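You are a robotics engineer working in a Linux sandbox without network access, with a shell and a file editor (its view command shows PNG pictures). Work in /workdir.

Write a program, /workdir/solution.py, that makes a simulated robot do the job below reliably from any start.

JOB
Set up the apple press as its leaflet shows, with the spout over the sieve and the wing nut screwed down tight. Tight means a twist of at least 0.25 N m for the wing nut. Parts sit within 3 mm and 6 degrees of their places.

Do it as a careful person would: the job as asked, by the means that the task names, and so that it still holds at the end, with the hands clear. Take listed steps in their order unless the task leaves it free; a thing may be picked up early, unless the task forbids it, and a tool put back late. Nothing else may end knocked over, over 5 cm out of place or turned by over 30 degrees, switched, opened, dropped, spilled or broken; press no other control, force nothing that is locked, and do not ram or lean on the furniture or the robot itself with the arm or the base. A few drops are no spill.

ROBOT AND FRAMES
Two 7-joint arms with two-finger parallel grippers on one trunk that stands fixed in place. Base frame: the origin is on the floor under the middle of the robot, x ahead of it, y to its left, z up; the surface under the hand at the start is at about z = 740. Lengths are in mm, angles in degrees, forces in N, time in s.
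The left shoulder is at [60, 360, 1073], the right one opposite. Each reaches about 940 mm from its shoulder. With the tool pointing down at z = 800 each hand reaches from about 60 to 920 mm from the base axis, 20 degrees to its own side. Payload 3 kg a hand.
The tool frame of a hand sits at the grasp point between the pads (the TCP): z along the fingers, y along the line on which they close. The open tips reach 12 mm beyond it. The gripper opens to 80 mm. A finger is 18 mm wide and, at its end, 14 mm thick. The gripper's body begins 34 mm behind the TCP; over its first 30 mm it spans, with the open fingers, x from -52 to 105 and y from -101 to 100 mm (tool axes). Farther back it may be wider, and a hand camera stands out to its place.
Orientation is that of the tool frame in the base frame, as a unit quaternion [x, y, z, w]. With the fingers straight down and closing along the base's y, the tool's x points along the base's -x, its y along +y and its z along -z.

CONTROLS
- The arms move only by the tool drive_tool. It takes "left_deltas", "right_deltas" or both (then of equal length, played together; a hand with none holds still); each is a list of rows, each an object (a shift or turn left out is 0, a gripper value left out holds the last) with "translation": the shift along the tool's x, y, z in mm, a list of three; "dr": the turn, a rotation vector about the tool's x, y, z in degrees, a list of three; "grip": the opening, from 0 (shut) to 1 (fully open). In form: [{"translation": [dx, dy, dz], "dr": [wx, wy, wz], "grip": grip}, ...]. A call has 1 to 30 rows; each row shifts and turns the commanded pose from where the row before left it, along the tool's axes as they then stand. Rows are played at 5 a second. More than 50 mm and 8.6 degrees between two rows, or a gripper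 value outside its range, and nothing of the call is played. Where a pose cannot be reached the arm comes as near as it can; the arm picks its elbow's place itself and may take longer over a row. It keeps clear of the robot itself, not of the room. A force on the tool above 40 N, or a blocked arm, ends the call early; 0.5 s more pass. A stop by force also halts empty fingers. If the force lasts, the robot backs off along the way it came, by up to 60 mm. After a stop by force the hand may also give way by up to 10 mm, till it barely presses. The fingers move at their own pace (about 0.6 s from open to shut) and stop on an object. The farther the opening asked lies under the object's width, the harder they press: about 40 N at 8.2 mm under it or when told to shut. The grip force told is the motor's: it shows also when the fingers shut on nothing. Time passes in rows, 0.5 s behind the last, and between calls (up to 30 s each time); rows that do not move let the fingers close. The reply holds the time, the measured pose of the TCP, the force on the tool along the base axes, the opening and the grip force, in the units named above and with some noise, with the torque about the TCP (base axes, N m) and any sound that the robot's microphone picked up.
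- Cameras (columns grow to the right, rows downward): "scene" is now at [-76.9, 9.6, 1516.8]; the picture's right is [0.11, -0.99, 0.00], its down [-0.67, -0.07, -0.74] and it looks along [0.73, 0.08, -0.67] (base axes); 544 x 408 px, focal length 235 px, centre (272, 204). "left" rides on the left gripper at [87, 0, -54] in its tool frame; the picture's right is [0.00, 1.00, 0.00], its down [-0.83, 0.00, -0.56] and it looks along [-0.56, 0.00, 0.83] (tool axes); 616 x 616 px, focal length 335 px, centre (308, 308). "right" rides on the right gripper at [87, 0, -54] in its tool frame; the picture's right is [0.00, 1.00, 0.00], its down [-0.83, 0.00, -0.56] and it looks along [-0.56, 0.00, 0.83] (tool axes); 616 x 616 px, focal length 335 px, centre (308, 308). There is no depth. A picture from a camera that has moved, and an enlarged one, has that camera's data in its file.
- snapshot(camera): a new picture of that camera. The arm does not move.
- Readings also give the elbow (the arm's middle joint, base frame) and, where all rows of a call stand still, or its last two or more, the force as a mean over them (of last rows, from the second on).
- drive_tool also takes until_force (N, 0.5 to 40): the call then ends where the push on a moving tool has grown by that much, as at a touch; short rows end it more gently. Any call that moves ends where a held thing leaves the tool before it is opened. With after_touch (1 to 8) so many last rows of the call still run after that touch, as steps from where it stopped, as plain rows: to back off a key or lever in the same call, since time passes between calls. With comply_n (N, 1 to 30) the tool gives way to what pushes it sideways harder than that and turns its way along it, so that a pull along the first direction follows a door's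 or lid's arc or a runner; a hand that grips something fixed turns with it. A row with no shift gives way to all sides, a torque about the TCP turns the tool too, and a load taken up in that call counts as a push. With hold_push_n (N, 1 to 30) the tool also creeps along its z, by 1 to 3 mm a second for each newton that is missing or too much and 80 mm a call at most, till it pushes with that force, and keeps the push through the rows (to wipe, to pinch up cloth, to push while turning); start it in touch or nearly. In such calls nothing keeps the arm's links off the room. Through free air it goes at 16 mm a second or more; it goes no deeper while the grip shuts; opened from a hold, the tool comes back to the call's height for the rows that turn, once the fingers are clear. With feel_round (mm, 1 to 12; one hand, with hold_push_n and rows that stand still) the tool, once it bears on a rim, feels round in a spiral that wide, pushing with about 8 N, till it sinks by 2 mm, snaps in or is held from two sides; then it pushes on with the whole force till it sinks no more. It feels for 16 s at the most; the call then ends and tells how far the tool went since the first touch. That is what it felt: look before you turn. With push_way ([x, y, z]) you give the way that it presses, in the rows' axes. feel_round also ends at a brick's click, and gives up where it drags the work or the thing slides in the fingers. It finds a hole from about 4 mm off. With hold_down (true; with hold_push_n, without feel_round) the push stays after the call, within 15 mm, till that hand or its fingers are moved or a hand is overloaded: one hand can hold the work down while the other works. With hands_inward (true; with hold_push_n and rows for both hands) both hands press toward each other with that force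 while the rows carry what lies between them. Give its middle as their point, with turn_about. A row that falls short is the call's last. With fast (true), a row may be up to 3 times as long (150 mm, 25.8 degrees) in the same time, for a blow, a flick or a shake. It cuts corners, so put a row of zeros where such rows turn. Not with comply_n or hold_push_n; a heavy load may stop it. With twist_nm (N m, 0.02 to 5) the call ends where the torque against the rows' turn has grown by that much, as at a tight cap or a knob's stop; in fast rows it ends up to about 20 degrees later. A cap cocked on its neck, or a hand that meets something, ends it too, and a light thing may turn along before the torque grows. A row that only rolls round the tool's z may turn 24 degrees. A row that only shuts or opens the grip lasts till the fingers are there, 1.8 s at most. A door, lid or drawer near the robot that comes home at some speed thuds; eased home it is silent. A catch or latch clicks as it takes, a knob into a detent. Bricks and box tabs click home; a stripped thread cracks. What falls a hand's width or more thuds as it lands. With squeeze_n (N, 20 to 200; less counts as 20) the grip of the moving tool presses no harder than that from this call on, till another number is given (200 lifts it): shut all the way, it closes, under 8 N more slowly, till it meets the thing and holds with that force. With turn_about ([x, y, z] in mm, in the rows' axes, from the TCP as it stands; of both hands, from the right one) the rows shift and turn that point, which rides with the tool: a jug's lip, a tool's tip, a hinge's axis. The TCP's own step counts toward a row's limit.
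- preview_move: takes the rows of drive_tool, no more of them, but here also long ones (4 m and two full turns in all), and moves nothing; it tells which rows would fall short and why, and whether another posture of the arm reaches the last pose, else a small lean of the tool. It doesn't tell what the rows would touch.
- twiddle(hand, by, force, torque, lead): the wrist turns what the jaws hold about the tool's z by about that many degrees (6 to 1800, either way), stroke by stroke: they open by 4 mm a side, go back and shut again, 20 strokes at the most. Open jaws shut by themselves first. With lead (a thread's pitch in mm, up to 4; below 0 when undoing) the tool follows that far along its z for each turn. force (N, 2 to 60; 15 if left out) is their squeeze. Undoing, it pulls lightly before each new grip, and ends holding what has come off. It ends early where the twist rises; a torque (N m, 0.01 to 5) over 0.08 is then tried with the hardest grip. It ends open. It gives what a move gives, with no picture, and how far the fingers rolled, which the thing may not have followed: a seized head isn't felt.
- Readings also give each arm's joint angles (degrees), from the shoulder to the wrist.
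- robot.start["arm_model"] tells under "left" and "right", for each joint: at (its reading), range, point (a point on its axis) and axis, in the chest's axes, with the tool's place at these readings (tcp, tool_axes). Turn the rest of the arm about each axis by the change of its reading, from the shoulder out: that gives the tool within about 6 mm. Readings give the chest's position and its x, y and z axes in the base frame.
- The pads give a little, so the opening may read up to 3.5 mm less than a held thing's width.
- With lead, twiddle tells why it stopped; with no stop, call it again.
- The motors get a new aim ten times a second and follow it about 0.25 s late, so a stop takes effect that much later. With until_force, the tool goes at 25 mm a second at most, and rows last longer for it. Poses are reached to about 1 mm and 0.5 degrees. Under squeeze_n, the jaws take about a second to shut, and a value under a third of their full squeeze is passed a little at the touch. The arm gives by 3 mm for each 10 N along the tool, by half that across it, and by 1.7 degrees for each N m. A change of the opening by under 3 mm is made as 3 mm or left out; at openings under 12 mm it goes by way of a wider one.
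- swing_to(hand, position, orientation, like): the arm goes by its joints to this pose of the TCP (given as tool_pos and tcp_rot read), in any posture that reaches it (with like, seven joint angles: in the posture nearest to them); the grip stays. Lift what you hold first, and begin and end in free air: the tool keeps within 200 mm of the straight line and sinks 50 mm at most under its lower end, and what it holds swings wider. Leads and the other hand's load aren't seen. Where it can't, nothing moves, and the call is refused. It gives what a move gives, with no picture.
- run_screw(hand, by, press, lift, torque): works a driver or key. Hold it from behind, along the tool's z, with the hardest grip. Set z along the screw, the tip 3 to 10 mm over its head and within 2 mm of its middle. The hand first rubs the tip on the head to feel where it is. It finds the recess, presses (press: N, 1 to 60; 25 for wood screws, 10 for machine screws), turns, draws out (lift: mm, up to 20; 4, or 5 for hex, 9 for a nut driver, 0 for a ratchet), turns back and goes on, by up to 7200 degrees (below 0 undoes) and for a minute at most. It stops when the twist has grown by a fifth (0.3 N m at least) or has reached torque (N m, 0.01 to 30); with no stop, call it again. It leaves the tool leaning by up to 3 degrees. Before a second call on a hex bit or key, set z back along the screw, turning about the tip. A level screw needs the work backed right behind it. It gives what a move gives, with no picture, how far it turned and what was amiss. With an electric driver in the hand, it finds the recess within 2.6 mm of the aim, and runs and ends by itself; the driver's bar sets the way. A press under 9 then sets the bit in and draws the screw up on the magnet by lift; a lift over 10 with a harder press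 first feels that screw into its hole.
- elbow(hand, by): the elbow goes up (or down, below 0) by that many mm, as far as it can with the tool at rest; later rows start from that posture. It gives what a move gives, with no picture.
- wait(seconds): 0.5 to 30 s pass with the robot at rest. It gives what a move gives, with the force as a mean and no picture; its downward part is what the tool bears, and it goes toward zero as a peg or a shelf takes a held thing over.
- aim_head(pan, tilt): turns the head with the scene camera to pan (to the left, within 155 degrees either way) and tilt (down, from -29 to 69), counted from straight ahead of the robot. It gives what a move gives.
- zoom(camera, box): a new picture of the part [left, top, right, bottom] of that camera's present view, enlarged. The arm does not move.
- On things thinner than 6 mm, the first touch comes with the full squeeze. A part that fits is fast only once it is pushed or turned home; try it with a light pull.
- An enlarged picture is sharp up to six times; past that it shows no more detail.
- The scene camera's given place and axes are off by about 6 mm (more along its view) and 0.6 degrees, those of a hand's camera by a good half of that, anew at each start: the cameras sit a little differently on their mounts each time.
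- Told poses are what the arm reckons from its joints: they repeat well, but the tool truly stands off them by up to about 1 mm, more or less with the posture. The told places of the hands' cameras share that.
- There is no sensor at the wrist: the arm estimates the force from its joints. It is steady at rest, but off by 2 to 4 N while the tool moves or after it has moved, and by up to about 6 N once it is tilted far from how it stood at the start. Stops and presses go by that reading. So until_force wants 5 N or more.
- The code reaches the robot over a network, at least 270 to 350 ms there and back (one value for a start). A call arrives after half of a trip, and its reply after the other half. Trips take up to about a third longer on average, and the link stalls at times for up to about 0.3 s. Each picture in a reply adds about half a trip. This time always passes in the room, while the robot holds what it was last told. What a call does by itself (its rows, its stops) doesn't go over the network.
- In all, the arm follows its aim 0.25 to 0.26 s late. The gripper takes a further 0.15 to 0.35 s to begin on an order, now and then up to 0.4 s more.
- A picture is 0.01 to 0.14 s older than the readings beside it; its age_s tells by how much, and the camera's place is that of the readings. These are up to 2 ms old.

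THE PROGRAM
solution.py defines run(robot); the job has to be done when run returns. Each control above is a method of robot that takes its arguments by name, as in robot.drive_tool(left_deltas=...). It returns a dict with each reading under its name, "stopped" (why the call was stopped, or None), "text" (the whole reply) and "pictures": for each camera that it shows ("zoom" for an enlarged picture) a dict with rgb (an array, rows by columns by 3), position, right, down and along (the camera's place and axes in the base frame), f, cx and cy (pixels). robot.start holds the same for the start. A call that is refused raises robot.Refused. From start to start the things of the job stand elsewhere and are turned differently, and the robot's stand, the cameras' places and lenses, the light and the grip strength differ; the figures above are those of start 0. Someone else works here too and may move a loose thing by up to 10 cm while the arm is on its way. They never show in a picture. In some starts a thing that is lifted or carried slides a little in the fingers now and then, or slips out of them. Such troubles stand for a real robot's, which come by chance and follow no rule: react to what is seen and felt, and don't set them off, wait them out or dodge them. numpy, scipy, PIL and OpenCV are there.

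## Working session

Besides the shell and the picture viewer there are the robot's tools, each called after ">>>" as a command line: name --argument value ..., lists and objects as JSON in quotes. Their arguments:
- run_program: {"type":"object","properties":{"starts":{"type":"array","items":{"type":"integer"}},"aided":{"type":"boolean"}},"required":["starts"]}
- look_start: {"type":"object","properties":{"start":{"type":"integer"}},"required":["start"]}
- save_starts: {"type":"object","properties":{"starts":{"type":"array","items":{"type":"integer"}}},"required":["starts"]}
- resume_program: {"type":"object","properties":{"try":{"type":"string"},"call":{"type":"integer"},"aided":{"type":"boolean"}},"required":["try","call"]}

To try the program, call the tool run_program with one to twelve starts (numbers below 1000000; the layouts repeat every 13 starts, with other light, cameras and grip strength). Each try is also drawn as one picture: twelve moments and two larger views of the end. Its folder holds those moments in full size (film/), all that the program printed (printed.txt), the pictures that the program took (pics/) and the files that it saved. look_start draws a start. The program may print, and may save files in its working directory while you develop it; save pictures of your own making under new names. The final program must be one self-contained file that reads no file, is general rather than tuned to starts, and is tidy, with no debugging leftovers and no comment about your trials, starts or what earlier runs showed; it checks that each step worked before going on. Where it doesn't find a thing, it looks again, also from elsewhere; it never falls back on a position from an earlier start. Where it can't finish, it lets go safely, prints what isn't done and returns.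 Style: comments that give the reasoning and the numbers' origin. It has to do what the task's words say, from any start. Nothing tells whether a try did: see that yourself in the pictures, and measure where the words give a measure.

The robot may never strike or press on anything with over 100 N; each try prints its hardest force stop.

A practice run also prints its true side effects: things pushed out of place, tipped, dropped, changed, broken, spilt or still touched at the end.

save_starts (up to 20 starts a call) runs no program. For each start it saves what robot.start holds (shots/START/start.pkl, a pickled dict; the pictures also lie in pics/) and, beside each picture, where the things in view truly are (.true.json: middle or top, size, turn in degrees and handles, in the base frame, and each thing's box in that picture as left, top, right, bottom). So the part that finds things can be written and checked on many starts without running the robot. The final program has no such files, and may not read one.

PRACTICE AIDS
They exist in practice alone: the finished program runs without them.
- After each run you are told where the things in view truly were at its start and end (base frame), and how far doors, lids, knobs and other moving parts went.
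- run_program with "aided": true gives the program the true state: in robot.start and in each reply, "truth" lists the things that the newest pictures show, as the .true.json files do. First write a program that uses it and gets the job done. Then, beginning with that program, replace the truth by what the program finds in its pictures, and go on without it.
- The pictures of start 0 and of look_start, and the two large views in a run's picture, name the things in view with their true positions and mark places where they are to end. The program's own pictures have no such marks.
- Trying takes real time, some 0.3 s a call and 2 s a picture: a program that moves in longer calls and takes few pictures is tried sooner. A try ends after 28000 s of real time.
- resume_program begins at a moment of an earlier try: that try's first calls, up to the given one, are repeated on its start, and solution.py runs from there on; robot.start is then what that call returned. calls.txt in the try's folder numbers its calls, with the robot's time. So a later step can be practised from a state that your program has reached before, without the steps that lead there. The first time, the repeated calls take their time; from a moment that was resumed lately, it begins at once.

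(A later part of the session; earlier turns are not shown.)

```bash
cd /workdir; cat src/d_vision.py
```

```text
# ======================================================================================
# Vision: colours tell where to look, and a thing's edges, fitted to the picture, tell its pose.
# ======================================================================================
class View:
    """A picture, the camera's pose, and the camera's own hand: boxes in the frame in which the camera is at `mount`."""

    def __init__(self, picture, pose, boxes=(), mount=SAME):
        self.pose, self.f = pose, picture["f"]
        self.centre = np.array([picture["cx"], picture["cy"]]) - 0.5  # pixel middles lie at half numbers
        # In logarithms, a contrast doesn't depend on the light; the 25 keeps the grain of dark places down.
        self.rgb = cv2.GaussianBlur(np.asarray(picture["rgb"], np.float32) + 25, (0, 0), 0.8)
        self.tone = np.log(self.rgb)
        self.inside = np.pad(np.ones(np.array(self.tone.shape[:2]) - 8, np.uint8), 4)
        self.hand, self.free = Shape(), self.inside.copy()  # free: the pixels that show no hand
        for box in boxes:
            self.hand.solid(rectangle(*box.T[0], *box.T[1]), *box.T[2], inv(mount))
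            cv2.fillConvexPoly(self.free, cv2.convexHull(self.project(grid(*box.T), mount).round().astype(np.int32)), 0)
        green = self.tone[..., 1] - self.tone[..., [0, 2]].mean(2) > 0.05
        green &= self.tone[..., 1] - self.tone[..., 0] > 0.05
        relative = self.tone - np.median(self.tone[green] if green.any() else self.tone[0], axis=0)
        self.colours = np.dstack([relative[..., [0, 2]] - relative[..., [1]], relative.mean(2)])

    @property
    def eye(self):
        return self.pose[:3, 3]

    def project(self, points, pose=None):
        local = apply(inv(self.pose if pose is None else pose), points)
        return local[..., :2] / np.maximum(local[..., 2:], 1.0) * self.f + self.centre

    def pixel_size(self, point):
        return max(apply(inv(self.pose), point)[2], 20.0) / self.f

    def sample(self, image, pixels):
        u, v = np.moveaxis(np.rint(pixels).astype(int), -1, 0)
        return image[np.clip(v, 0, image.shape[0] - 1), np.clip(u, 0, image.shape[1] - 1)]

    def sees(self, points):
        return self.sample(self.free, self.project(points)) > 0

    def shows(self, colour, points):
        values = self.sample(self.colours, self.project(points))
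        return ((values > colour[0]) & (values < colour[1])).all(-1)


def outline(shape, T, view, others=()):
    """The edges of a shape at T that show in the view, with the things `others` in the way: their points,
    their normals in the picture, how plainly each shows, and which are drawn lines."""
    E = shape.edges
    points = apply(T, E[:, :3])
    along, face_a, face_b = (E[:, k:k + 3] @ T[:3, :3].T for k in (3, 6, 9))
    sight, rounding = view.eye - points, E[:, 12]
    front_a, front_b = ((face * sight).sum(1) > rounding for face in (face_a, face_b))
    # A rounded edge shows where the line of sight grazes it, or, if it is narrow, between two visible faces.
    grazed = front_a ^ front_b
    outward = np.cross(along, sight)
    sine = np.minimum(rounding / np.maximum(norm(outward), 1e-9), 1.0)[:, None]
    outward, facing = unit(outward), unit(np.cross(outward, along))
    outward *= np.where((outward * (face_a + face_b)).sum(1) < 0, -1, 1)[:, None]
    points = points + rounding[:, None] * np.where(grazed[:, None], outward * np.sqrt(1 - sine ** 2) + facing * sine,
                                                   unit(face_a + face_b))
    shown = (grazed | front_a & (rounding < 3)) & (view.sample(view.inside, view.project(points)) > 0)
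    for thing, pose in ((view.hand, view.pose), (shape, T), *others):
        shown[shown] = ~thing.hides(pose, points[shown], view.eye)
    points, drawn = points[shown], E[shown, 13] > 0
    tangent = view.project(points + along[shown] * 0.1) - view.project(points)
    foreshortening = norm(np.cross(along[shown], unit(sight[shown])))
    return points, unit(tangent[:, ::-1] * (1, -1)), np.where(grazed[shown] | drawn, 1.0, 0.4) * foreshortening, drawn


def edge_count(shape, T, views, others=()):
    return sum(len(outline(shape, T, view, others)[0]) for view in views)


def nearest_edges(view, pixels, normals, drawn, reach):
    """Searches along each normal, reach pixels each way, for a step of colour (or a red line): its offset and strength."""
    offsets = span(reach.max() + 3, 0.5)
    profile = 0
    for aside in (-1.5, 0, 1.5):
        at = pixels + aside * normals[:, ::-1] * (1, -1) * ~drawn[:, None]
        at = (at[:, None] + normals[:, None] * offsets[:, None]).astype(np.float32)
        profile = profile + cv2.remap(view.rgb, at[..., 0], at[..., 1], cv2.INTER_LINEAR,
                                      borderMode=cv2.BORDER_REPLICATE) / 3
    profile = profile / profile.mean(1, keepdims=True)  # not logarithms: they would shift a blurred edge
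    change = profile[:, 6:-4] - profile[:, 4:-6]
    grey = change.mean(2, keepdims=True)
    step = np.sqrt(grey[..., 0] ** 2 + 4 * ((change - grey) ** 2).sum(2))  # hue counts double: shadows have little
    red = profile[..., 0] - profile[..., 1]
    strength = np.where(drawn[:, None], np.maximum(2 * red[:, 5:-5] - red[:, :-10] - red[:, 10:], 0), step)
    offsets, middle = offsets[6:-6], strength[:, 1:-1]
    near = np.abs(offsets) / reach[:, None]
    peaks = (middle >= strength[:, 2:]) & (middle > strength[:, :-2]) & (near <= 1)
    merit = peaks * np.sqrt(middle) * np.exp(-1.4 * near ** 2)
    best = merit.argmax(1)
    a, b, c = (strength[np.arange(len(best)), best + k] for k in range(3))
    return offsets[best] + 0.25 * (a - c) / np.minimum(a - 2 * b + c, -1e-6), b * (merit.max(1) > 0)


def adjust(scene, spread, windows):
    """Robust least squares on edges.  scene(x) lists (shape, pose, view, camera pose, things in the way); x starts
    at 0 and is expected within spread; windows are the shrinking distances (mm) within which edges are looked for.
    Returns x and the share of the edges in view that were found where the fit has them."""
    spread = np.array(spread, float)
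    x, share = np.zeros(len(spread)), 0.0
    for window in windows:
        found, expected = {}, 0.0
        for k, (shape, T, view, camera, others) in enumerate(scene(x)):
            view.pose = camera
            points, normals, weights, drawn = outline(shape, T, view, others)
            if len(points) < 8:
                continue
            size, pixels = view.pixel_size(points.mean(0)), view.project(points)
            # Where a thing has drawn lines, its other edges are lumpy cloth: four times less exact.
            loose = np.where(drawn | ~shape.edges[:, 13].any(), 1.0, 4.0)
            reach = np.maximum(2, np.maximum(window, 0.6 * loose) / size)
            offsets, strength = nearest_edges(view, pixels, normals, drawn, reach)
            real = strength > 0.03  # the grain stays under this
            found[k] = [v[real] for v in (apply(inv(T), points), pixels + normals * offsets[:, None],
                                          normals * (size / loose[:, None]), weights,
                                          np.full(len(points), max(0.5, 0.6 * size)))]
            expected += weights[real | (view.sample(view.rgb, pixels).min(1) < 265)].sum()  # glare swallows edges
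        if not found:
            return x, 0.0

        def misfit(x):
            return np.concatenate([((view.project(apply(T, found[k][0]), camera) - found[k][1]) * found[k][2]).sum(1)
                                   for k, (_, T, view, camera, _) in enumerate(scene(x)) if k in found])

        weights, allowed = (np.concatenate([entry[k] for entry in found.values()]) for k in (3, 4))
        errors = misfit(x)
        J = np.stack([(misfit(x + step) - errors) / 0.01 for step in 0.01 * np.eye(len(x))], 1)
        for _ in range(3):
            w = weights / 0.3 ** 2 / (1 + (errors / (0.25 * window)) ** 2)  # an edge is good to 0.3 mm
            step = np.linalg.solve(J.T @ (J * w[:, None]) + np.diag(spread ** -2), J.T @ (errors * w) + x / spread ** 2)
            x, errors = x - step, errors - J @ step
        share = weights[np.abs(errors) < allowed].sum() / (expected + 4)  # a few edges prove little
    return x, share


def fit(shape, T, views, spread, others=(), frame=None, windows=(2.5, 1.5, 1.0, 0.7)):
    """Refines a pose.  spread: how far it may be off, along and about the axes of `frame` (level, if left out)."""
    frame = shift(*T[:3, 3]) if frame is None else frame
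    local = inv(frame) @ T

    def scene(x):
        return [(shape, frame @ nudged(SAME, x) @ local, view, view.pose, others) for view in views]

    x, share = adjust(scene, spread, windows)
    return scene(x)[0][1], share


def contrast_met(shape, poses, shifts, view, cell, others=(), most=200):
    """For each of the poses and each of its shifts: how much contrast up to `most` of the shape's edge points meet,
    in the picture scaled to cell mm a pixel."""
    shifts = np.broadcast_to(shifts, (len(poses), *shifts.shape[-2:]))
    middles = view.project(apply(poses[0], shape.middle) + shifts[0])
    size = view.pixel_size(apply(poses[0], shape.middle) + shifts[0].mean(0))
    margin = (1.3 * shape.radius + 25) / size
    low, high = (np.clip(v, 0, view.tone.shape[1::-1]).astype(int) for v in (middles.min(0) - margin, middles.max(0) + margin))
    scores = np.zeros(shifts.shape[:2])
    if (high - low).min() < 24:
        return scores
    scale = min(1.0, size / cell)
    small = cv2.resize(view.tone[low[1]:high[1], low[0]:high[0]], None, fx=scale, fy=scale, interpolation=cv2.INTER_AREA)
    small = cv2.GaussianBlur(small, (0, 0), 0.6)
    down, right = np.gradient(small + (small - small.mean(2, keepdims=True)), axis=(0, 1))
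    # Eight maps of the contrast across each direction, less that along it, and a ninth of red lines.
    maps = [norm(right * c + down * s) for c, s in arc(1.0, count=16)[:8].astype(np.float32)]
    maps = [np.maximum(maps[k] - maps[k - 4], 0) for k in range(8)]
    red = small[..., 0] - small[..., 1]
    maps.append(3 * np.maximum(red - cv2.GaussianBlur(red, (0, 0), 3), 0))
    maps = np.stack([cv2.GaussianBlur(m / (m + 0.08), (0, 0), 0.8) for m in maps])
    maps[:, [0, -1]] = maps[:, :, [0, -1]] = 0
    for k, T in enumerate(poses):
        points, normals, weights, drawn = (v[::1 + len(v) // most] for v in outline(shape, T, view, others))
        layer = np.where(drawn, 8, np.rint(np.arctan2(normals[:, 1], normals[:, 0]) * 8 / np.pi).astype(int) % 8)
        pixels = (view.project(points + shifts[k][:, None]) - low + 0.5) * scale
        u, v = np.moveaxis(np.clip(pixels, 0, np.array(maps.shape[:0:-1]) - 1).astype(int), -1, 0)
        scores[k] = maps[layer, v, u] @ np.sqrt(weights) / (np.sqrt(weights).sum() + most / 20)
    return scores


def scan(shape, poses, shifts, views, cell, others=(), handicap=0.0):
    """Tries each of the poses with each of the shifts, and returns the one whose edges meet the most contrast."""
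    scores = sum(contrast_met(shape, poses, shifts, view, cell, others) for view in views) - handicap
    i, j = np.unravel_index(scores.argmax(), scores.shape)
    return shift(*shifts[j]) @ poses[i]


def spun(kind, T, rotvecs):
    """The pose turned about the thing's middle by each of the rotation vectors.
    The pan turns about its hub: its rim then scores the same at every angle, and the spout decides."""
    about = shift(*apply(T, kind.shape.middle * (0, 0, 1) if kind is PAN else kind.shape.middle))
    return [about @ turn(rotvec) @ inv(about) @ T for rotvec in rotvecs]


def locate(kind, T, views, within, turned, others=(), rise=0.05):
    """The pose of a thing that rests within so many mm and degrees of T, and the share of its edges found."""
    stages = [(max(1.0, within / 10), within, turned)]
    if stages[0][0] > 1.0 or kind is BAG:
        stages.append((0.5, 3.0, 7.0) if kind is BAG else (1.0, 4.0, 9.0))  # the seam's zigzag is fine
    for cell, within, turned in stages:
        poses = spun(kind, T, np.outer(span(min(turned, kind.period / 2), 3.0 * cell), EZ))
        steps = span(within, 1.5 * cell)
        T = scan(kind.shape, poses, grid(steps, steps, [0]), views[:1], cell, others)
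    return fit(kind.shape, T, views, (3, 3, rise, 0.01, 0.01, 5 if kind.period else 0.01), others)


CELL = 4.0  # mm, of the maps of the table
AREA = np.arange(360, 1120, CELL), np.arange(-800, 800, CELL)  # what the two hands can reach of it, and a margin


def colour_map(colour, height, views):
    """For each cell of the level cut at this height: the share of the views in which it has that colour."""
    cells = grid(*AREA, [TABLE_Z + height])
    seen = np.array([view.sees(cells) for view in views])
    share = (np.array([view.shows(colour, cells) for view in views]) & seen).sum(0) / np.maximum(seen.sum(0), 1)
    return share.reshape(len(AREA[0]), -1).astype(np.float32)


def table_map(views):
    """The cells of the table top: the convex hull of its large green patches."""
    green = ndimage.binary_opening(colour_map(TABLE_COLOUR, 0, views) > 0.6, np.ones((7, 7)))
    top = np.zeros(green.shape, np.uint8)
    if green.any():
        cv2.fillConvexPoly(top, cv2.convexHull(np.argwhere(green)[:, ::-1].astype(np.int32)), 1)
    return top > 0


def likely_places(kind, views, where, known, number):
    """Poses on the cells `where`, and off the known things, at which the kind's footprint fits a patch of its colour.
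    The best come first."""
    patch = colour_map(kind.colour, kind.cut, views)
    rest = shift(*-apply(kind.rest, kind.shape.middle)[:2]) @ kind.rest
    skin = apply(rest, kind.shape.skin)
    half = int(norm(skin[:, :2]).max() / CELL) + 4
    angles = np.arange(0, kind.period, 15) if kind.period > 90 else [0]
    scores = []
    for angle in angles:
        inside, hull = np.zeros((2, 2 * half + 1, 2 * half + 1), np.uint8)
        at = np.rint(apply(turn(angle * EZ), skin)[:, 1::-1] / CELL + half).astype(np.int32)
        inside[at[:, 1], at[:, 0]] = 1
        inside = cv2.morphologyEx(inside, cv2.MORPH_CLOSE, np.ones((3, 3), np.uint8))
        cv2.fillConvexPoly(hull, cv2.convexHull(at), 1)
        around = cv2.dilate(hull, np.ones((7, 7), np.uint8)) - hull
        scores.append(cv2.filter2D(patch, -1, (inside / inside.sum() - around / around.sum()).astype(np.float32)))
    best = np.max(scores, 0) * where
    peaks = np.argwhere((best == ndimage.maximum_filter(best, 9)) & (best > 0.1))
    poses = (flat_pose(AREA[0][i], AREA[1][j], TABLE_Z, angles[np.argmax([s[i, j] for s in scores])]) @ rest
             for i, j in sorted(peaks, key=lambda at: -best[tuple(at)]))
    return list(itertools.islice((T for T in poses if not overlaps(kind, T, known, 0.3)), number))


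def best_views(kind, T, views, others):
    """The views that show much of a thing at T from near by, the best first."""
    def merit(view):
        return edge_count(kind.shape, T, [view], others) / norm(view.eye - T[:3, 3]) ** 0.5

    merits = [merit(view) for view in views]
    return [views[k] for k in np.argsort(merits)[::-1] if merits[k] > 0.5 * max(merits)]


def colour_share(kind, T, views):
    """How much of a thing at T has its kind's colour."""
    points = apply(T, kind.shape.skin[::5] * 0.95 + kind.shape.middle * 0.05)
    return np.mean([view.shows(kind.colour, points)[view.sees(points)].mean() for view in views])


def detect(kind, views, where, known, number, together=3, rise=0.05):
    """Up to `number` poses of things of this kind that rest on the table and aren't among the known (shape, pose)."""
    found = []
    for T in likely_places(kind, views, where, known, number + 2):
        others = [(shape, pose) for shape, pose in known if norm(pose[:3, 3] - T[:3, 3]) < 300]
        good = best_views(kind, T, views, others)[:together]
        if good:
            T, share = locate(kind, T, good, 18, 180, others, rise)
            found.append((share * min(1.0, 2 * colour_share(kind, T, good)), T))
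    poses = []
    for share, T in sorted(found, key=lambda entry: -entry[0]):
        if share > 0.42 and not overlaps(kind, T, known + [(kind.shape, pose) for pose in poses], 0.05):
            poses.append(T)
    return poses[:number]


def attitudes(kind, tilts):
    """A thing's turns, 22.5 degrees apart, that tilt it by these angles from the way it rests."""
    round_ = kind.period < 90 or kind is PAN
    turns = []
    for tilt in tilts:
        count = max(1, round(16 * np.sin(np.radians(tilt))))
        for own in [0] if round_ else np.arange(count) * 360 / count:
            T = turn(tilt * EX) @ turn(own * EZ) @ kind.rest
            if lean_of(kind, righted(kind, T)) > tilt - 1:  # otherwise a smaller tilt looks the same
                turns += [turn(yaw * EZ) @ T for yaw in ([0] if round_ and count == 1 else np.arange(0, 360, 22.5))]
    return turns


def find_fallen(kind, views, spot, known, tilts):
    """A thing that has come to lie within 150 mm of the spot, on the table or on known things, tilted by about one
    of these angles.  Returns its pose and how well the views bear it out (0 to 1)."""
    shape, step, half = kind.shape, 8.0, 36
    heights = np.full((2 * half + 1,) * 2, TABLE_Z)
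    for other, pose in known:
        points = apply(pose, other.skin[other.skin[:, 2] < 81])  # nothing stays on the spindle's tip
        at = np.clip(np.rint((points[:, :2] - spot[:2]) / step).astype(int) + half, 0, 2 * half)
        np.maximum.at(heights, tuple(at.T), points[:, 2])

    def coloured(points):
        return np.mean([view.shows(kind.colour, points) for view in views], 0)

    # Only the 500 places that show its colour best are tried; the beaker has none, and gets the nearest.
    cells = grid(span(18, 1), span(18, 1)).astype(int) + half
    ground = np.c_[spot[:2] + (cells - half) * step, heights[tuple(cells.T)]]
    promise = coloured(ground[:, None] + grid(span(12, 12), span(12, 12), [8, 24])).mean(1) - norm(cells - half) / 100
    cells, ground = (v[np.argsort(-promise)[:500]] for v in (cells, ground))
    poses, shifts, colours = [], [], []
    for T in attitudes(kind, tilts):
        points = (shape.skin[::1 + len(shape.skin) // 240] - shape.middle) @ T[:3, :3].T
        under = cells[:, None] + np.rint(0.85 * points[:, :2] / step).astype(int)  # 0.85: room to slide into a gap
        middles = np.c_[ground[:, :2], (heights[under[..., 0], under[..., 1]] - points[:, 2]).max(1)]
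        poses.append(shift(*middles[0] - apply(T, shape.middle)) @ T)
        shifts.append(middles - middles[0])
        colours.append(coloured(middles[:, None] + 0.85 * points[::10]).mean(1))
    if not poses:
        return None, 0.0
    shifts = np.array(shifts)
    scores = np.mean([contrast_met(shape, poses, shifts, view, 3.5, most=80) for view in views], 0) + 0.15 * np.array(colours)
    turns = np.array(poses)[:, :3, :3]
    found = []
    for enough in (0.85, 0.8, 0.7, 0.65, 0.6, 0.6, 0.6, 0.6):
        i, j = np.unravel_index(scores.argmax(), scores.shape)
        found.append(settle(kind, shift(*shifts[i, j]) @ poses[i], views, known))
        alike = np.einsum("nij,ij->n", turns, turns[i]) > 1 + 2 * np.cos(np.radians(35))
        scores[np.ix_(alike, norm(ground - ground[j]) < 25)] = 0
        if max(merit for _, merit in found) > enough:
            break
    return max(found, key=lambda entry: entry[1])


def settle(kind, T, views, known):
    """Refines a pose that may be off by 12 mm and 12 degrees in every way.  Returns it, and how well it is borne out."""
    others = [(shape, pose) for shape, pose in known if norm(pose[:2, 3] - T[:2, 3]) < 220]
    for cell in (2.4, 1.2, 0.6)[:3 if kind is BAG else 2]:  # the seam's zigzag is fine
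        poses = spun(kind, T, grid(*[span(4 * cell, 4 * cell)] * 3))
        T = scan(kind.shape, poses, grid(*[span(4 * cell, 1.33 * cell)] * 3), views, cell, others)
        if kind in (PAN, CAGE):  # where the spout or the slats are
            angles = span(kind.period / 2 if cell > 2 else 9, 2 * cell)
            T = scan(kind.shape, spun(kind, T, np.outer(angles, T[:3, 2])), np.zeros((1, 3)), views, cell, others)
    T, share = fit(kind.shape, T, views, (4, 4, 4, 6, 6, 6), others, windows=(3.5, 2.5, 1.5, 1.0, 0.7))
    T = righted(kind, T)
    if lean_of(kind, T) < 6 and abs(apply(T, kind.shape.skin)[:, 2].min() - TABLE_Z) < 5:  # it rests on the table
        foot = T @ inv(kind.rest)
        resting = flat_pose(*foot[:2, 3], TABLE_Z, yaw_of(foot)) @ kind.rest
        T = fit(kind.shape, resting, views, (2, 2, 0.05, 0.01, 0.01, 3), others)[0]
    # What is mostly hidden, or lies inside another thing, fits by chance.
    shown, whole = (edge_count(kind.shape, T, views, hiding) for hiding in (others, ()))
    if overlaps(kind, T, others, 0.15, -2) or apply(T, kind.shape.skin)[:, 2].min() < TABLE_Z - 5:
        return T, 0.0
    return T, share * min(1.0, 2 * shown / max(whole, 1))


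def overlaps(kind, T, things, share, gap=2.0):
    points = apply(T, kind.shape.skin[::3])
    return any((shape.distance(pose, points) < gap).mean() > share for shape, pose in things if shape.solids)


def calibrate(shots, stand):
    """Where a hand camera truly sits, from its shots (view, tool pose) of the stand, which is roughly at `stand`.
    Returns the camera's pose in the tool's frame, the stand's pose and the share of edges found."""
    def solution(x):
        return CAMERA @ nudged(SAME, x[:6]), nudged(stand, np.r_[x[6:9], 0, 0, x[9]])

    def scene(x):
        mount, T = solution(x)
        return [(STAND.shape, T, view, shift(*wobble) @ tool @ mount, ())
                for (view, tool), wobble in zip(shots, x[10:].reshape(-1, 3))]

    # The task's figures: the mount is off by some 4 mm and 0.4 degrees, and the arm errs a little in each posture.
    spread = [4, 4, 4, 0.5, 0.5, 0.5, 8, 8, 0.3, 2] + [0.3] * 3 * len(shots)
    x, share = adjust(scene, spread, (12, 9, 7, 5, 4, 3, 2, 1.5, 1, 0.7))
    return *solution(x), share


def find_leaflet(views):
    """The leaflet's pose, or None.  It faces the robot, so its foot is a line with white behind and green in front."""
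    white, green = colour_map(LEAFLET_COLOUR, 0, views), colour_map(TABLE_COLOUR, 0, views)
    found = []
    for yaw in span(30, 2):
        behind, before = strips = np.zeros((2, 131, 131), np.float32)
        for strip, (x0, x1) in zip(strips, ((2, 24), (-24, -2))):
            corners = rectangle(x0, x1, -210, 210) @ turn(-yaw * EZ)[:2, :2]
            cv2.fillConvexPoly(strip, np.rint(corners[:, ::-1] / CELL + 65).astype(np.int32), 1)
            strip /= strip.sum()
        score = sum(cv2.filter2D(colour, -1, weights, borderType=cv2.BORDER_CONSTANT)
                    for colour, weights in ((white, 2 * behind - before), (green, before - behind)))
        i, j = np.unravel_index(score.argmax(), score.shape)
        found.append((score[i, j], flat_pose(AREA[0][i], AREA[1][j], TABLE_Z, yaw) @ shift(96.5)))
    score, pose = max(found, key=lambda entry: entry[0])
    return pose if score > 1.8 else None  # a perfect foot scores 3


def clutter(views, top, known):
    """Points on whatever else stands on the table (the leaflet, fruit), and a fence along its far edges.

    A spot in the air is free if any view shows the green table behind it; it is taken if a view shows
    something there that is neither the table nor a known thing, and it stands on other such spots."""
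    leaflet = [(LEAFLET_SHAPE, pose) for pose in [find_leaflet(views)] if pose is not None]
    xs, ys, zs = AREA[0][::3], AREA[1][::3], TABLE_Z + np.arange(36, 320, 12)
    spots = grid(xs, ys, zs)
    free, strange = np.zeros((2, len(spots)), bool)
    for view in views:
        unknown = view.free.copy()
        for shape, pose in known + leaflet:
            pixels = view.project(apply(pose, shape.skin))
            if np.abs(pixels).max() < 3000:  # not behind the camera
                cv2.fillConvexPoly(unknown, cv2.convexHull(pixels.astype(np.int32)), 0)
        free |= view.shows(TABLE_COLOUR, spots) & view.sees(spots)
        strange |= view.sample(cv2.erode(unknown, np.ones((9, 9), np.uint8)), view.project(spots)) > 0
    free, strange = (v.reshape(len(xs), len(ys), -1) for v in (free, strange))
    top = top[::3, ::3]
    base = ndimage.binary_opening(strange[..., 0] & ~free[..., 0] & ndimage.binary_erosion(top, iterations=3))
    taken = np.logical_and.accumulate(~free, axis=2) & base[..., None]
    taken &= ~ndimage.binary_erosion(taken)
    # Beyond the table there may be walls, except toward the robot.
    fence = ndimage.binary_dilation(top, iterations=3) & ~ndimage.binary_dilation(top, iterations=2)
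    fence &= np.arange(len(xs))[:, None] > np.argwhere(top)[:, 0].min() + 8
    taken[..., ::2] |= fence[..., None]
    return np.vstack([spots[taken.ravel()]] + [apply(pose, shape.skin) for shape, pose in leaflet])
```

```bash
cd /workdir; cat src/e_arm.py src/f_plan.py | head -c 29000
```

```text
# ======================================================================================
# The arms.
# ======================================================================================
DOWN = pose_of([-EX, EY, -EZ])  # the tool with its fingers straight down, closing along y
CAMERA = pose_of([EY, (-0.8269, 0, -0.5624), (-0.5624, 0, 0.8269)], (86.6, 0, -53.5))  # as told, in the tool's frame
FULL_OPENING = 80.0
ARM_MARGIN = 10.0  # of air around the balls that stand for the arm, which are on the generous side


def hand_boxes(opening):
    """The gripper as boxes (low and high corner) in the tool's frame: the task's figures, refined by pictures."""
    boxes = [((-19, -101, -50), (19, 101, -34)), ((-25, -101, -75), (25, 101, -50)),  # the body, wider farther back
             ((-31, -101, -108), (31, 101, -75)), ((-53, -17, -87), (-18, 17, -46)),  # and the box on its side
             ((74, -14, -86), (110, 14, -49)), ((18, -7, -86), (74, 7, -56))]  # the camera and its stalk
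    for sign in (1, -1):  # each finger: its end, and the root that slants outward
        for half_width, inner, outer, z0, z1 in ((8.75, 0, 14, -6, 12), (10.5, 1, 20, -20, -6), (10.5, 1, 26, -34, -20)):
            y0, y1 = sorted((sign * (opening / 2 + inner), sign * (opening / 2 + outer)))
            boxes.append(((-half_width, y0, z0), (half_width, y1, z1)))
    return np.array(boxes, float)


def hand_view(picture, tool, mount, opening):
    """The view of a hand camera.  Its own fingers and the body's lower end hide a part of it."""
    return View(picture, tool @ mount, hand_boxes(opening)[[0, 6, 7, 8, 9, 10, 11]] + [[-1.2], [1.2]], mount)


class Chain:
    """An arm's joints, for many postures at once."""

    def __init__(self, model, chest):
        self.told = np.array(model["at"], float)
        self.low, self.high = np.array(model["range"], float).T
        self.points = apply(chest, model["point"])
        self.axes = unit(np.array(model["axis"]) @ chest[:3, :3].T)
        self.tool = chest @ pose_of(model["tool_axes"], model["tcp"])

    def forward(self, q):
        """Each joint's point and axis, and the tool's pose."""
        angles = np.radians(q - self.told)[:, :, None, None]
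        T, points, axes = np.tile(SAME, (len(q), 1, 1)), [], []
        for k, (point, axis) in enumerate(zip(self.points, self.axes)):
            points.append(T[:, :3, :3] @ point + T[:, :3, 3])
            axes.append(T[:, :3, :3] @ axis)
            K = np.array([[0, -axis[2], axis[1]], [axis[2], 0, -axis[0]], [-axis[1], axis[0], 0]])
            joint = np.tile(SAME, (len(q), 1, 1))
            joint[:, :3, :3] += np.sin(angles[:, k]) * K + (1 - np.cos(angles[:, k])) * (K @ K)
            joint[:, :3, 3] = point - joint[:, :3, :3] @ point
            T = T @ joint
        return np.stack(points, 1), np.stack(axes, 1), T @ self.tool

    def solve(self, poses, q, rounds):
        """Damped least squares from the postures q on, with a weak pull toward the elbow standing up.
        The last joint is left unbounded.  Returns the postures and how far (mm) each still falls short."""
        lever = 250.0  # mm that weigh as much as a radian
        for _ in range(rounds + 1):
            points, axes, tool = self.forward(q)
            error = np.c_[(poses - tool)[:, :3, 3] / lever, np.radians(rotvec_of(poses @ inv(tool)))]
            J = np.concatenate([np.cross(axes, tool[:, None, :3, 3] - points) / lever, axes], 2)
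            pull = -np.radians(q) * (0, 0, 0.1, 0, 0.05, 0, 0)
            rest = error - np.einsum("nji,nj->ni", J, pull)
            step = pull + (J @ np.linalg.solve(J.transpose(0, 2, 1) @ J + 1e-3 * np.eye(6), rest[..., None]))[..., 0]
            q = q + np.degrees(step * np.minimum(1, 0.4 / np.maximum(np.abs(step).max(1, keepdims=True), 1e-9)))
            q[:, :6] = np.clip(q[:, :6], self.low[:6] + 3, self.high[:6] - 3)
        return q, norm(error) * lever

    def postures(self, poses):
        """The posture that the robot will about take at each pose, and how strained it is (inf: out of reach)."""
        # The search starts from the told posture, swung toward the pose and rolled like it.
        q = np.tile(self.told, (len(poses), 1))
        swing = heading(poses[:, :3, 3] - self.points[0]) - heading(self.tool[:3, 3] - self.points[0])
        q[:, 0] += swing * np.sign(self.axes[0, 2])
        quaternion = Rotation.from_matrix((poses @ inv(self.tool))[:, :3, :3]).as_quat()
        q[:, 6] += (2 * np.degrees(np.arctan2(quaternion[:, 2], quaternion[:, 3])) - swing) * np.sign(self.axes[6, 2])
        q, short = self.solve(poses, q, 22)
        middle = (self.low[6] + self.high[6]) / 2
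        q[:, 6] = wrap(q[:, 6] - middle) + middle
        room = np.minimum(q - self.low, self.high - q)
        room[:, 3] = np.minimum(room[:, 3], q[:, 3] - 27)  # at 27 degrees the elbow is straight
        strain = (np.maximum(0, 1 - room / 40) ** 2).sum(1) * 2 + (q[:, 4] / 120) ** 2 + ((q[:, 6] - middle) / 400) ** 2
        return q, np.where((short < 1.5) & (room.min(1) > 6) & (room[:, 6] > 12), strain, np.inf)


class Trouble(Exception):
    """Something is not as planned: look again and plan anew."""


class Link:
    """The robot, with its latest readings."""

    def __init__(self, robot):
        self.robot = robot
        self.readings = dict(robot.start)

    def call(self, control, **arguments):
        try:
            reply = getattr(self.robot, control)(**arguments)
        except self.robot.Refused as refusal:
            raise Trouble(f"the robot refused {control}: {refusal}") from refusal
        self.readings.update(reply)
        return reply


class Arm:
    def __init__(self, link, side):
        self.link, self.side = link, side
        self.sign = 1 if side == "left" else -1
        start = link.robot.start
        self.chain = Chain(start["arm_model"][side], pose_of(start["chest axes"], start["chest position"]))
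        self.shoulder = self.chain.points[0]
        self.home = shift(430, self.sign * 490, 1110) @ DOWN  # above all things, and out of the other arm's way
        self.margin = ARM_MARGIN
        self.mount, self.offset = CAMERA, np.zeros(3)  # the camera on the hand; its told place against the tool's
        self.stand = None  # the stand's pose as this arm reckons it
        self.held = self.grasp = self.grip = None  # the thing in the hand, how it was taken, its pose in the tool's frame

    def reading(self, name):
        return np.array(self.link.readings[f"{self.side}_{name}"], float)

    @property
    def pose(self):
        return pose_of(Rotation.from_quat(self.reading("tcp_rot")).as_matrix().T, self.reading("tool_pos"))

    @property
    def opening(self):
        return float(self.reading("opening"))

    @property
    def holding(self):
        """Whether the thing is still between the fingers.  The pads give by up to 3.5 mm."""
        return self.opening > max(self.grasp.width - 6, 0.8)

    @property
    def free_roll(self):
        """How far the last joint lets the hand turn clockwise and back, with 14 degrees to spare."""
        q7 = self.reading("joint angles")[6]
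        room = self.chain.high[6] - q7 - 14, q7 - self.chain.low[6] - 14
        return room if self.chain.axes[6] @ self.chain.tool[:3, 2] > 0 else room[::-1]

    def spheres(self, q):
        """The arm from the gripper's neck to the elbow as balls: their middles for each posture, and their radii.
        The forearm's bar and the wrist's lobe stand out toward the robot's middle."""
        points, axes, tool = self.chain.forward(q)
        neck = [(0, 0, -150), (0, 0, -200), (0, 0, -245), (55, 0, -125), (-55, 0, -125)]
        wrist, back, inward = points[:, 4], self.sign * axes[:, 4], -self.sign * axes[:, 5]
        forearm = [(0, 0), (0, 75), (60, 85), (120, 80), (170, 10), (240, 0), (310, 0)]
        middles = [tool[:, :3, :3] @ p + tool[:, :3, 3] for p in neck]
        middles += [wrist + a * back + b * inward for a, b in forearm] + [points[:, 3]]
        return np.stack(middles, 1), np.array([48, 48, 48, 28, 28, 60, 58, 42, 42, 62, 62, 62, 78])

    def drive(self, poses, speed=45.0, spin=8.0, opening=None, rest=0, **options):
        """Goes through the poses, by at most speed mm and spin degrees a row, then stands still for rest rows.
        Returns why the robot stopped early, or None."""
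        rows, last = [], self.pose
        for goal in poses:
            start, step = last, difference(goal, last)
            count = int(max(1, np.ceil(norm(step[:3]) / speed), np.ceil(norm(step[3:]) / spin)))
            for k in range(1, count + 1):
                here = nudged(start, step * k / count)
                delta, last = inv(last) @ here, here
                rows.append({"translation": delta[:3, 3].tolist(), "dr": rotvec_of(delta).tolist()})
        return self.play(rows, opening, rest, **options)

    def creep_to(self, goal):
        """Friction may leave the arm 1.5 mm short of a near goal.  It is then sent on, aiming beyond by half of that."""
        short = np.zeros(3)
        for _ in range(3):
            self.drive([shift(*short / 2) @ goal], speed=2, rest=2)
            short = (goal - self.pose)[:3, 3] * (1, 1, 0)
            if norm(short) < 0.8:
                return

    @property
    def drift(self):
        """Wide turns of the hand let the shoulder drift from the posture that the plans reckon with: by so many degrees."""
        return np.abs(self.reading("joint angles") - self.planned_posture())[:3].max()

    def planned_posture(self):
        return self.chain.postures(self.pose[None])[0][0]

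    def raise_elbow(self):
        sunk = self.chain.forward(self.planned_posture()[None])[0][0, 3, 2] - self.reading("elbow")[2]
        if sunk > 15:
            self.link.call("elbow", hand=self.side, by=float(sunk))

    def regain_posture(self):
        """The hand may stray by 200 mm meanwhile, so this is done at home alone."""
        try:
            self.link.call("swing_to", hand=self.side, position=self.reading("tool_pos").tolist(),
                           orientation=self.reading("tcp_rot").tolist(), like=self.planned_posture().tolist())
        except Trouble:
            self.raise_elbow()

    def roll(self, angle, spin=24.0, **options):
        """Turns the hand about its own z: clockwise, seen from above."""
        count = int(abs(angle) / spin) + 1
        return self.play([{"dr": [0.0, 0.0, angle / count]} for _ in range(count)], **options)

    def play(self, rows, opening=None, rest=0, **options):
        rows = rows + [{"translation": [0.0, 0.0, 0.0]} for _ in range(rest)]
        if opening is not None:
            rows[0]["grip"] = float(np.clip(opening / FULL_OPENING, 0, 1))
        for first in range(0, len(rows), 30):  # a call takes 30 rows
            stopped = self.link.call("drive_tool", **{f"{self.side}_deltas": rows[first:first + 30]}, **options)["stopped"]
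            if self.held and not self.holding:
                raise Trouble(f"a {self.held.kind.name} slipped out of the fingers")
            if stopped:
                return stopped
        return None


# ======================================================================================
# Grasps, the leaflet's steps, and the choice of hand, grasp and route.
# ======================================================================================
# `pose` is the tool's in the part's frame, `gap` the air beside each open finger.  The hand comes straight down,
# but for the last `back`, which it goes along its fingers.
Grasp = namedtuple("Grasp", "pose width gap cost back", defaults=[0.0])


def backed(T, back, lift=0.0):
    return raised(T @ shift(z=-back), lift)


def pinch(x, y, tips, angle, lean, width, cost=0.0, gap=5.0, floor=3.0):
    """A grasp from above with the pads' middle over (x, y) and the fingertips at the height `tips`, but their
    corners not under `floor`.  The camera is toward `angle`, and the hand leans away from it."""
    T = turn((angle - 180) * EZ) @ turn(lean * EY) @ DOWN
    tips = max(tips, floor + 8.75 * abs(T[2, 0]))  # a finger is 17.5 wide and reaches 12 beyond the TCP
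    T[:3, 3] = x - 3 * T[0, 2], y - 3 * T[1, 2], tips - 12 * T[2, 2]
    return Grasp(T, width, gap, cost + (lean / 60) ** 2)


def opening_for(grasp):
    return min(grasp.width + 2 * grasp.gap, FULL_OPENING)


def grasps_of(kind):
    """The ways to hold a part.  Beside the spindle only some leave room for the gripper's body (202 long, 38 thick):
    the planner finds out which.  Costly ones hold less well and serve to bring a part within reach."""
    leans, both = (-40, -30, -15, 0, 15, 25, 35, 45), (0, 180)
    if kind is BEAKER:
        return [pinch(0, 0, 35, 0, lean, 56) for lean in leans]
    if kind is SIEVE:  # by the collar, above the beaker's rim
        return [pinch(0, 0, 19.5, 0, lean, 58) for lean in leans]
    if kind is PLATE:
        return [pinch(0, 0, 0, 0, lean, 30, floor=9) for lean in leans]
    if kind is CAGE:  # by the wall; the body has to lean past the spindle and still clear the rim
        return [pinch(58.8, side * -2, 69, side * 90, lean, 8, gap=7) for side in (1, -1) for lean in (42, 48)]
    if kind is PAN:  # by the rim between the lugs; by the spout, its weight may turn it between the pads
        return [pinch(*arc(75.3, at, at, 1)[0], 0, at + side, lean, 3.3, gap=6, floor=6)
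                for at in (70, 90, 110, 160, 180, 200, 250, 270, 290) for side in (90, -90) for lean in (0, 25, 40, 47)]
    if kind is BAG:  # from the flat side to the round one, or else by a tip, with one finger in the notch
        return ([pinch(x, 25.7, 0, angle, lean, 48, 0.01 * abs(x), floor=58)
                 for x in (-27, -23, 23, 27) for angle in both for lean in leans] +
                [pinch(x, y, 54, side * 90, side * lean, 41.5, 3.0, gap=3.9)
                 for x in (-31.7, 31.7) for side in (1, -1) for lean, y in ((15, -5), (28, -5.5), (42, -6))])
    if kind is BOARD:  # by the batten, across or end to end
        return ([pinch(x, 29.25, 0, angle, lean, 16, 0.01 * abs(x), floor=16.5)
                 for x in (-24, 0, 24) for angle in both for lean in leans] +
                [pinch(0, 29.25, 0, angle, lean, 68, 0.2, floor=16.5) for angle in (90, -90) for lean in leans])
    if kind is BLOCK:
        return [pinch(x, 0, 0, 0, lean, 20, 0.01 * abs(x), gap=4.5) for x in (-32, -26, 0, 26, 32) for lean in leans]
    # The nut lies on its side.  A wing is taken from its sloping lower edge to the corner opposite (19.4 degrees
    # off the axis), which leaves the hole free.
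    lying = [pinch(side * 30.7, 7.15, 6.5, angle + side * 19.4, lean, 27) for side in (1, -1) for angle in both for lean in leans]
    return [grasp._replace(pose=inv(NUT.rest) @ grasp.pose) for grasp in lying]


def spare_grasps_of(kind):
    """Grasps from all sides, for a part that has fallen over."""
    def all_round(point, axis, width, gap=4.0):
        closing = pose_of([np.roll(axis, -1), axis, np.roll(axis, 1)], point)
        return [Grasp(closing @ turn(angle * EY) @ turn(roll * EZ) @ shift(z=-3), width, gap, 1.0, 45.0)
                for angle in range(0, 360, 15) for roll in ((0, 180) if kind.period else (0,))]

    lines = {
        BEAKER.name: [((0, 0, z), EY, 56) for z in (15, 25, 35)],
        SIEVE.name: [((0, 0, 22), EY, 58), ((0, 0, 3), EY, 47)],
        PAN.name: [((89, 0, z), EY, 24) for z in (7, 15)] + [((x, y, 14), axis, 3.3, 6.0) for x, y, axis in
                                                             ((0, 75.3, EY), (0, -75.3, EY), (-75.3, 0, EX))],
        CAGE.name: [((58.8, 0, z), EX, 8) for z in (6, 74)],
        BAG.name: [((x, 25.7, z), EY, 48) for x in (-25, 25) for z in (14, 36, 58)] +
                  [((0, y, 36), EZ, 72) for y in (22, 38)],
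        BOARD.name: [((x, 25, 7), EY, 48) for x in (-25, 25)] + [((x, y, 7), EZ, 14) for x, y in ((-44, 10), (0, 48), (44, 10))] +
                    [((x, 29.25, 25), EY, 16) for x in (-24, 24)] + [((0, y, 25.7), EX, 68) for y in (21, 37.5)],
        BLOCK.name: [((x, 0, 10), axis, 20) for x in (0, 32) for axis in (EY, EZ)],
        PLATE.name: [((0, 0, 2.5), EY, 76, 2.0), ((0, 0, 14), EY, 30), ((28, 0, 3), EZ, 6)],
        NUT.name: [((0, 0, z), EY, 30) for z in (12, 22)] + [((x, 0, 27), EY, 7.2) for x in (-31, 31)] +
                  [((0, 0, -2), EX, 30), ((0, 0, 15), EZ, 30)],
    }
    return [grasp for line in lines[kind.name] for grasp in all_round(*line)]


def presses_at(tops, pose):
    """The shut fingers just over these points, to shove a part at this pose where no grasp fits."""
    leans = [(0, 0), *itertools.product((20, 32, 44), (0, -30, 30)), *itertools.product((20, 32), (-60, 60)), (20, 90), (20, -90)]
    presses = []
    for top, angle, (lean, roll) in itertools.product(tops, range(0, 360, 15), leans):
        T = turn(angle * EZ) @ turn(lean * EY) @ DOWN @ turn(roll * EZ)
        lowest = np.r_[-np.sign(T[2, :2].round(6)) * (8.75, 14), 12]  # the fingertips' face, edge or corner that touches
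        T[:3, 3] = top + 2 * EZ - apply(T, lowest)
        presses.append(Grasp(inv(pose) @ T, 0, 0, (lean / 60) ** 2 + abs(roll) / 60))
    return presses


# The leaflet's steps, part by part.  `place` is in the stand's frame; the heights add up from the parts' sizes.  `entry`
# is how far above its place a part is still clear of what it has to go into, `over` of everything.  A bag ends 8 below
# the cage's rim, where no finger fits, and so slides the last `drop` by itself.  The nut slips 9 onto the spindle
# before its thread takes.
Step = namedtuple("Step", "kind place entry over drop")
STEPS = (
    Step(BEAKER, shift(RING_X, 0, 18), 11, 70, 0),
    Step(SIEVE, shift(RING_X, 0, 49.7), 23, 55, 0),
    Step(PAN, flat_pose(0, 0, 80, 180), 192, 215, 0),
    Step(CAGE, shift(z=83.3), 25, 212, 0),
    *(Step(BAG, flat_pose(0, 0, 83.3, yaw), 86, 212, 25) for yaw in (90, -90)),
    *(Step(BOARD, flat_pose(0, 0, 155.2, yaw), 20, 140, 0) for yaw in (90, -90)),
    *(Step(BLOCK, shift(0, y, 187.2), 8, 108, 0) for y in (23, -23)),
    *(Step(BLOCK, flat_pose(x, 0, 207.2, 90), 8, 88, 0) for x in (23, -23)),
    Step(PLATE, shift(z=227.2), 44, 68, 0),
    Step(NUT, shift(z=257), 15, 39, 0),
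)
LOOK_HEIGHT = 90.0  # from so far above its grasp, the hand's camera has a whole part in view
HOVER = 45.0  # from so far above the table, a carried part is lowered by touch
BACK_OFF = 50.0  # a hand that points sideways leaves a part backward, by so much


class Thing:
    def __init__(self, kind, pose=None):
        self.kind, self.pose = kind, pose

    @property
    def points(self):
        return apply(self.pose, self.kind.shape.skin)

    @property
    def middle(self):
        return apply(self.pose, self.kind.shape.middle)

    @property
    def fallen(self):
        return slant(self.kind, self.pose) > FALLEN


def over_table(T, boxes):
    """How high each of these boxes, in the frame T, is above the table."""
    return (boxes * T[2, :3]).min(1).sum(1) + T[2, 3] - TABLE_Z


class Room:
    """What is in the way, as points, and the cells of the table top."""

    def __init__(self, points, top=None):
        self.points, self.tree, self.top = points, cKDTree(points), top

    @cached_property
    def edge_map(self):
        inside = ndimage.distance_transform_edt(np.pad(self.top, 1))[1:-1, 1:-1]
        return CELL * (inside - ndimage.distance_transform_edt(~self.top))

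    def inside_edge(self, points):
        """How far inside the table's edge the points are."""
        cells = (points[:, :2] - (AREA[0][0], AREA[1][0])) / CELL
        return ndimage.map_coordinates(self.edge_map, cells.T, order=1, mode="nearest")

    def around_hand(self, T, opening):
        """The air (mm) around the fingers and around the rest of the gripper."""
        boxes = hand_boxes(opening)
        near = self.points[self.tree.query_ball_point(apply(T, (15, 0, -50)), 175)]
        local = apply(inv(T), near)[:, None]
        air = norm(np.maximum(np.maximum(boxes[:, 0] - local, local - boxes[:, 1]), 0)).min(0, initial=60.0)
        air = np.minimum(air, over_table(T, boxes))
        return air[6:].min(), air[:6].min()

    def air_on_way(self, T, grasp, lift):
        """The least air around the fingers and the gripper on the way to this grasp at T from `lift` above,
        or None if it is too little."""
        way = [backed(T, back) for back in np.arange(0, grasp.back, 10)]
        way += [backed(T, grasp.back, height) for height in [h for h in (0, 12, 30, 55, 85, 120, 160) if h < lift] + [lift]]
        fingers, body = np.inf, np.inf
        for pose in way:
            fingers, body = np.minimum((fingers, body), self.around_hand(pose, opening_for(grasp)))
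            if fingers < 0.8 or body < 3:
                return None
        return fingers, body

    def around_arm(self, arm, q):
        middles, radii = arm.spheres(q)
        return (np.minimum(self.tree.query(middles)[0], middles[..., 2] - TABLE_Z) - radii).min(1)

    def around_points(self, points):
        return min(self.tree.query(points, distance_upper_bound=60)[0].min(), points[:, 2].min() - TABLE_Z)


def clear_of(kind, grasps):
    """Those grasps with which the hand can come straight down on a resting part without touching it."""
    rest = raised(kind.rest, TABLE_Z)
    room = Room(apply(rest, kind.shape.skin))
    return [grasp for grasp in grasps if room.air_on_way(rest @ grasp.pose, grasp, LOOK_HEIGHT)]


GRASPS = {kind.name: clear_of(kind, grasps_of(kind)) for kind in PARTS}
# The hold in a bag's notch is too shallow to pull on.
ALL_GRASPS = {kind.name: [grasp for grasp in GRASPS[kind.name] if grasp.cost < 3] + spare_grasps_of(kind) for kind in PARTS}
PRESSES = {BLOCK.name: presses_at([(0, 0, 20), (32, 0, 20)], BLOCK.rest),
           BOARD.name: presses_at([(0, 29.25, 32), (-40, 12, 14), (40, 12, 14), (0, 46, 14)], BOARD.rest),
           NUT.name: presses_at([(0, 0, 30)], NUT.rest),
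           BAG.name: presses_at([(0, 34, 72)], BAG.rest)}
# To slide the cage, its wall is taken square to the middle, or it would swivel as the pads close; if need be, above the bags.
RIM_HOLDS = [pinch(58.8, side * -0.4, tips, side * 90, lean, 8, cost, gap=7)
             for tips, cost in ((69, 0.0), (80, 3.0)) for side in (1, -1) for lean in (44, 48)]


def turns_of(kind, pose):
    """The poses, turned about its own axis, at which a part looks and serves as at this one."""
    if kind is NUT:
        angles = np.arange(0, 360, 15) if np.array_equal(pose[2, :3].round(3), EZ) else [0]
    else:
        angles = np.arange(0, 360, kind.period or 15)
    return [pose @ turn(angle * EZ) for angle in angles]


def rate_grasps(arm, grasps, poses, lift, room):
    """For each grasp: the least cost of having the hand on a part at one of these poses, and up to `lift` above it
    (inf if it can't be had), and the pose at which that cost is met."""
    tools = np.array(poses)[None] @ np.array([grasp.pose for grasp in grasps])[:, None]
    above = raised(tools @ np.array([shift(z=-grasp.back) for grasp in grasps])[:, None], lift)
    costs = np.full(tools.shape[:2], np.inf)
    # The lower the hand is, the less it can lean before the gripper's body lies on the table.
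    likely = tools[..., 2, 2] < np.interp(tools[..., 2, 3] - TABLE_Z, (30, 150), (-0.49, 0.3))
    likely &= (norm(tools[..., :2, 3] - arm.shoulder[:2]) < 930) & (arm.sign * tools[..., 1, 3] > -280)  # off the other hand
    if likely.any():
        stages = [tools[likely], above[likely]]
        if stages[0][:, 2, 2].max() > -0.49:
            stages.append(stages[1] @ shift(z=-BACK_OFF))
        q, strain = arm.chain.postures(np.concatenate(stages))
        low, high = np.split(q, len(stages))[:2]
        air = np.min([room.around_arm(arm, low + wrap(high - low) * part) for part in (0, 0.5, 1)], 0)
        cramp = np.where(air < arm.margin, np.inf, 2 * np.maximum(0, 1 - air / 50) ** 2)
        costs[likely] = strain.reshape(len(stages), -1).max(0) + cramp
    best, best_pose = np.full(len(grasps), np.inf), [poses[0]] * len(grasps)
    for i, grasp in enumerate(grasps):
        for j in np.argsort(costs[i]):
            if costs[i, j] >= best[i]:
                break
            air = room.air_on_way(tools[i, j], grasp, lift)
            cost = costs[i, j] + max(0, 1 - air[0] / 3) ** 2 + 2 * max(0, 1 - air[1] / 16) ** 2 if air else np.inf
            if cost < best[i]:
                best[i], best_pose[i] = cost, poses[j]
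    return best, best_pose


def sweep(A, B, laps=0, bow=(0.0, 0.0, 0.0)):
    """Poses from A to B, a row apart, off the straight line by `bow` in the middle.
    What turns about the vertical does so the short way round, plus `laps`."""
    quaternion = Rotation.from_matrix((B @ inv(A))[:3, :3]).as_quat()
    twist = wrap(2 * np.degrees(np.arctan2(quaternion[2], quaternion[3]))) + 360 * laps
    swing, move, bow = rotvec_of(turn(-twist * EZ) @ B @ inv(A)), B[:3, 3] - A[:3, 3], np.array(bow)
    count = int(max(np.hypot(twist, norm(swing)) / 7.9, np.hypot(norm(move), np.pi * norm(bow)) / 40)) + 1
    poses = []
    for part in np.arange(1, count + 1) / count:
        T = turn(part * twist * EZ) @ turn(part * swing) @ A
        T[:3, 3] = A[:3, 3] + part * move + np.sin(np.pi * part) * bow
        poses.append(T)
    return poses


def find_route(arm, start, q7, goal, opening, room, load=None):
    """Poses that take the hand up, across and down to the goal, or None.  `load` are the points of a held part in
    the tool's frame."""
    def air_at(T):
        return min(*room.around_hand(T, opening), np.inf if load is None else room.around_points(apply(T, load)))

    def roomy(T, ends):
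        """The way across keeps 22 mm of air, since the arm lags and cuts corners; toward a tighter end, down to 8."""
        return air_at(T) > min(22, *(max(8, air - 1) + 0.15 * norm(difference(T, end) * (1, 1, 1, 2, 2, 2)) for end, air in ends))

    def cost(way):
        """Low and short ways come first, and those from which a load that slips would stay on the table."""
        height, bow = way
        risk = 0.0
        if load is not None:
            parts, (a, b) = np.linspace(0, 1, 9)[:, None], (apply(T, load.mean(0)) for T in (start, goal))
            inside = room.inside_edge(a + parts * (b - a) + np.sin(np.pi * parts) * bow)
            risk = np.maximum(np.minimum(120, inside[0] + parts[:, 0] * (inside[-1] - inside[0])) - inside, 0).max()
        return height + 0.6 * norm(bow) + bow[2] / 4 + 8 * risk

    heights = {max(TABLE_Z + z, min(start[2, 3], goal[2, 3])) for z in (0, 95, 130, 190, 260, 330, 400)}
    # A bow toward the shoulder gets round the spindle and keeps a leaning hand within reach; one upward gets over it.
    inward = unit((arm.shoulder - (start + goal)[:3, 3] / 2) * (1, 1, 0))
    aside = unit(np.cross(EZ, goal[:3, 3] - start[:3, 3]))
    bows = [pull * inward + hump * EZ for pull in (0, 130, 260) for hump in (0, 90)] + [by * aside for by in (-160, -80, 80, 160)]
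    for height, bow in sorted(itertools.product(heights, bows), key=cost):
        A, B = (raised(T, max(0.0, height - T[2, 3])) for T in (start, goal))
        ends = [(T, air_at(T)) for T in (A, B)]
        for laps in (0, -1, 1) if min(air for _, air in ends) > 8 else ():
            up, across, down = sweep(start, A), sweep(A, B, laps, bow), sweep(B, goal)
            if not all(roomy(T, ends) for T in across) or not all(min(room.around_hand(T, opening)) > 0.5 for T in down):
                continue
            way = up + across + down
            q, strain = arm.chain.postures(np.array(way))
            q[:, 6] = np.unwrap(np.r_[q7, q[:, 6]], period=360)[1:]
            if q[len(up):, 6].min() < arm.chain.low[6] + 6 or q[len(up):, 6].max() > arm.chain.high[6] - 6:
                continue
            smooth = np.abs(np.diff(q, axis=0)).max() < 40
            if smooth and np.isfinite(strain[len(up):]).all() and room.around_arm(arm, q[len(up):]).min() > arm.margin - 5:
                return way
            break
    return None
```

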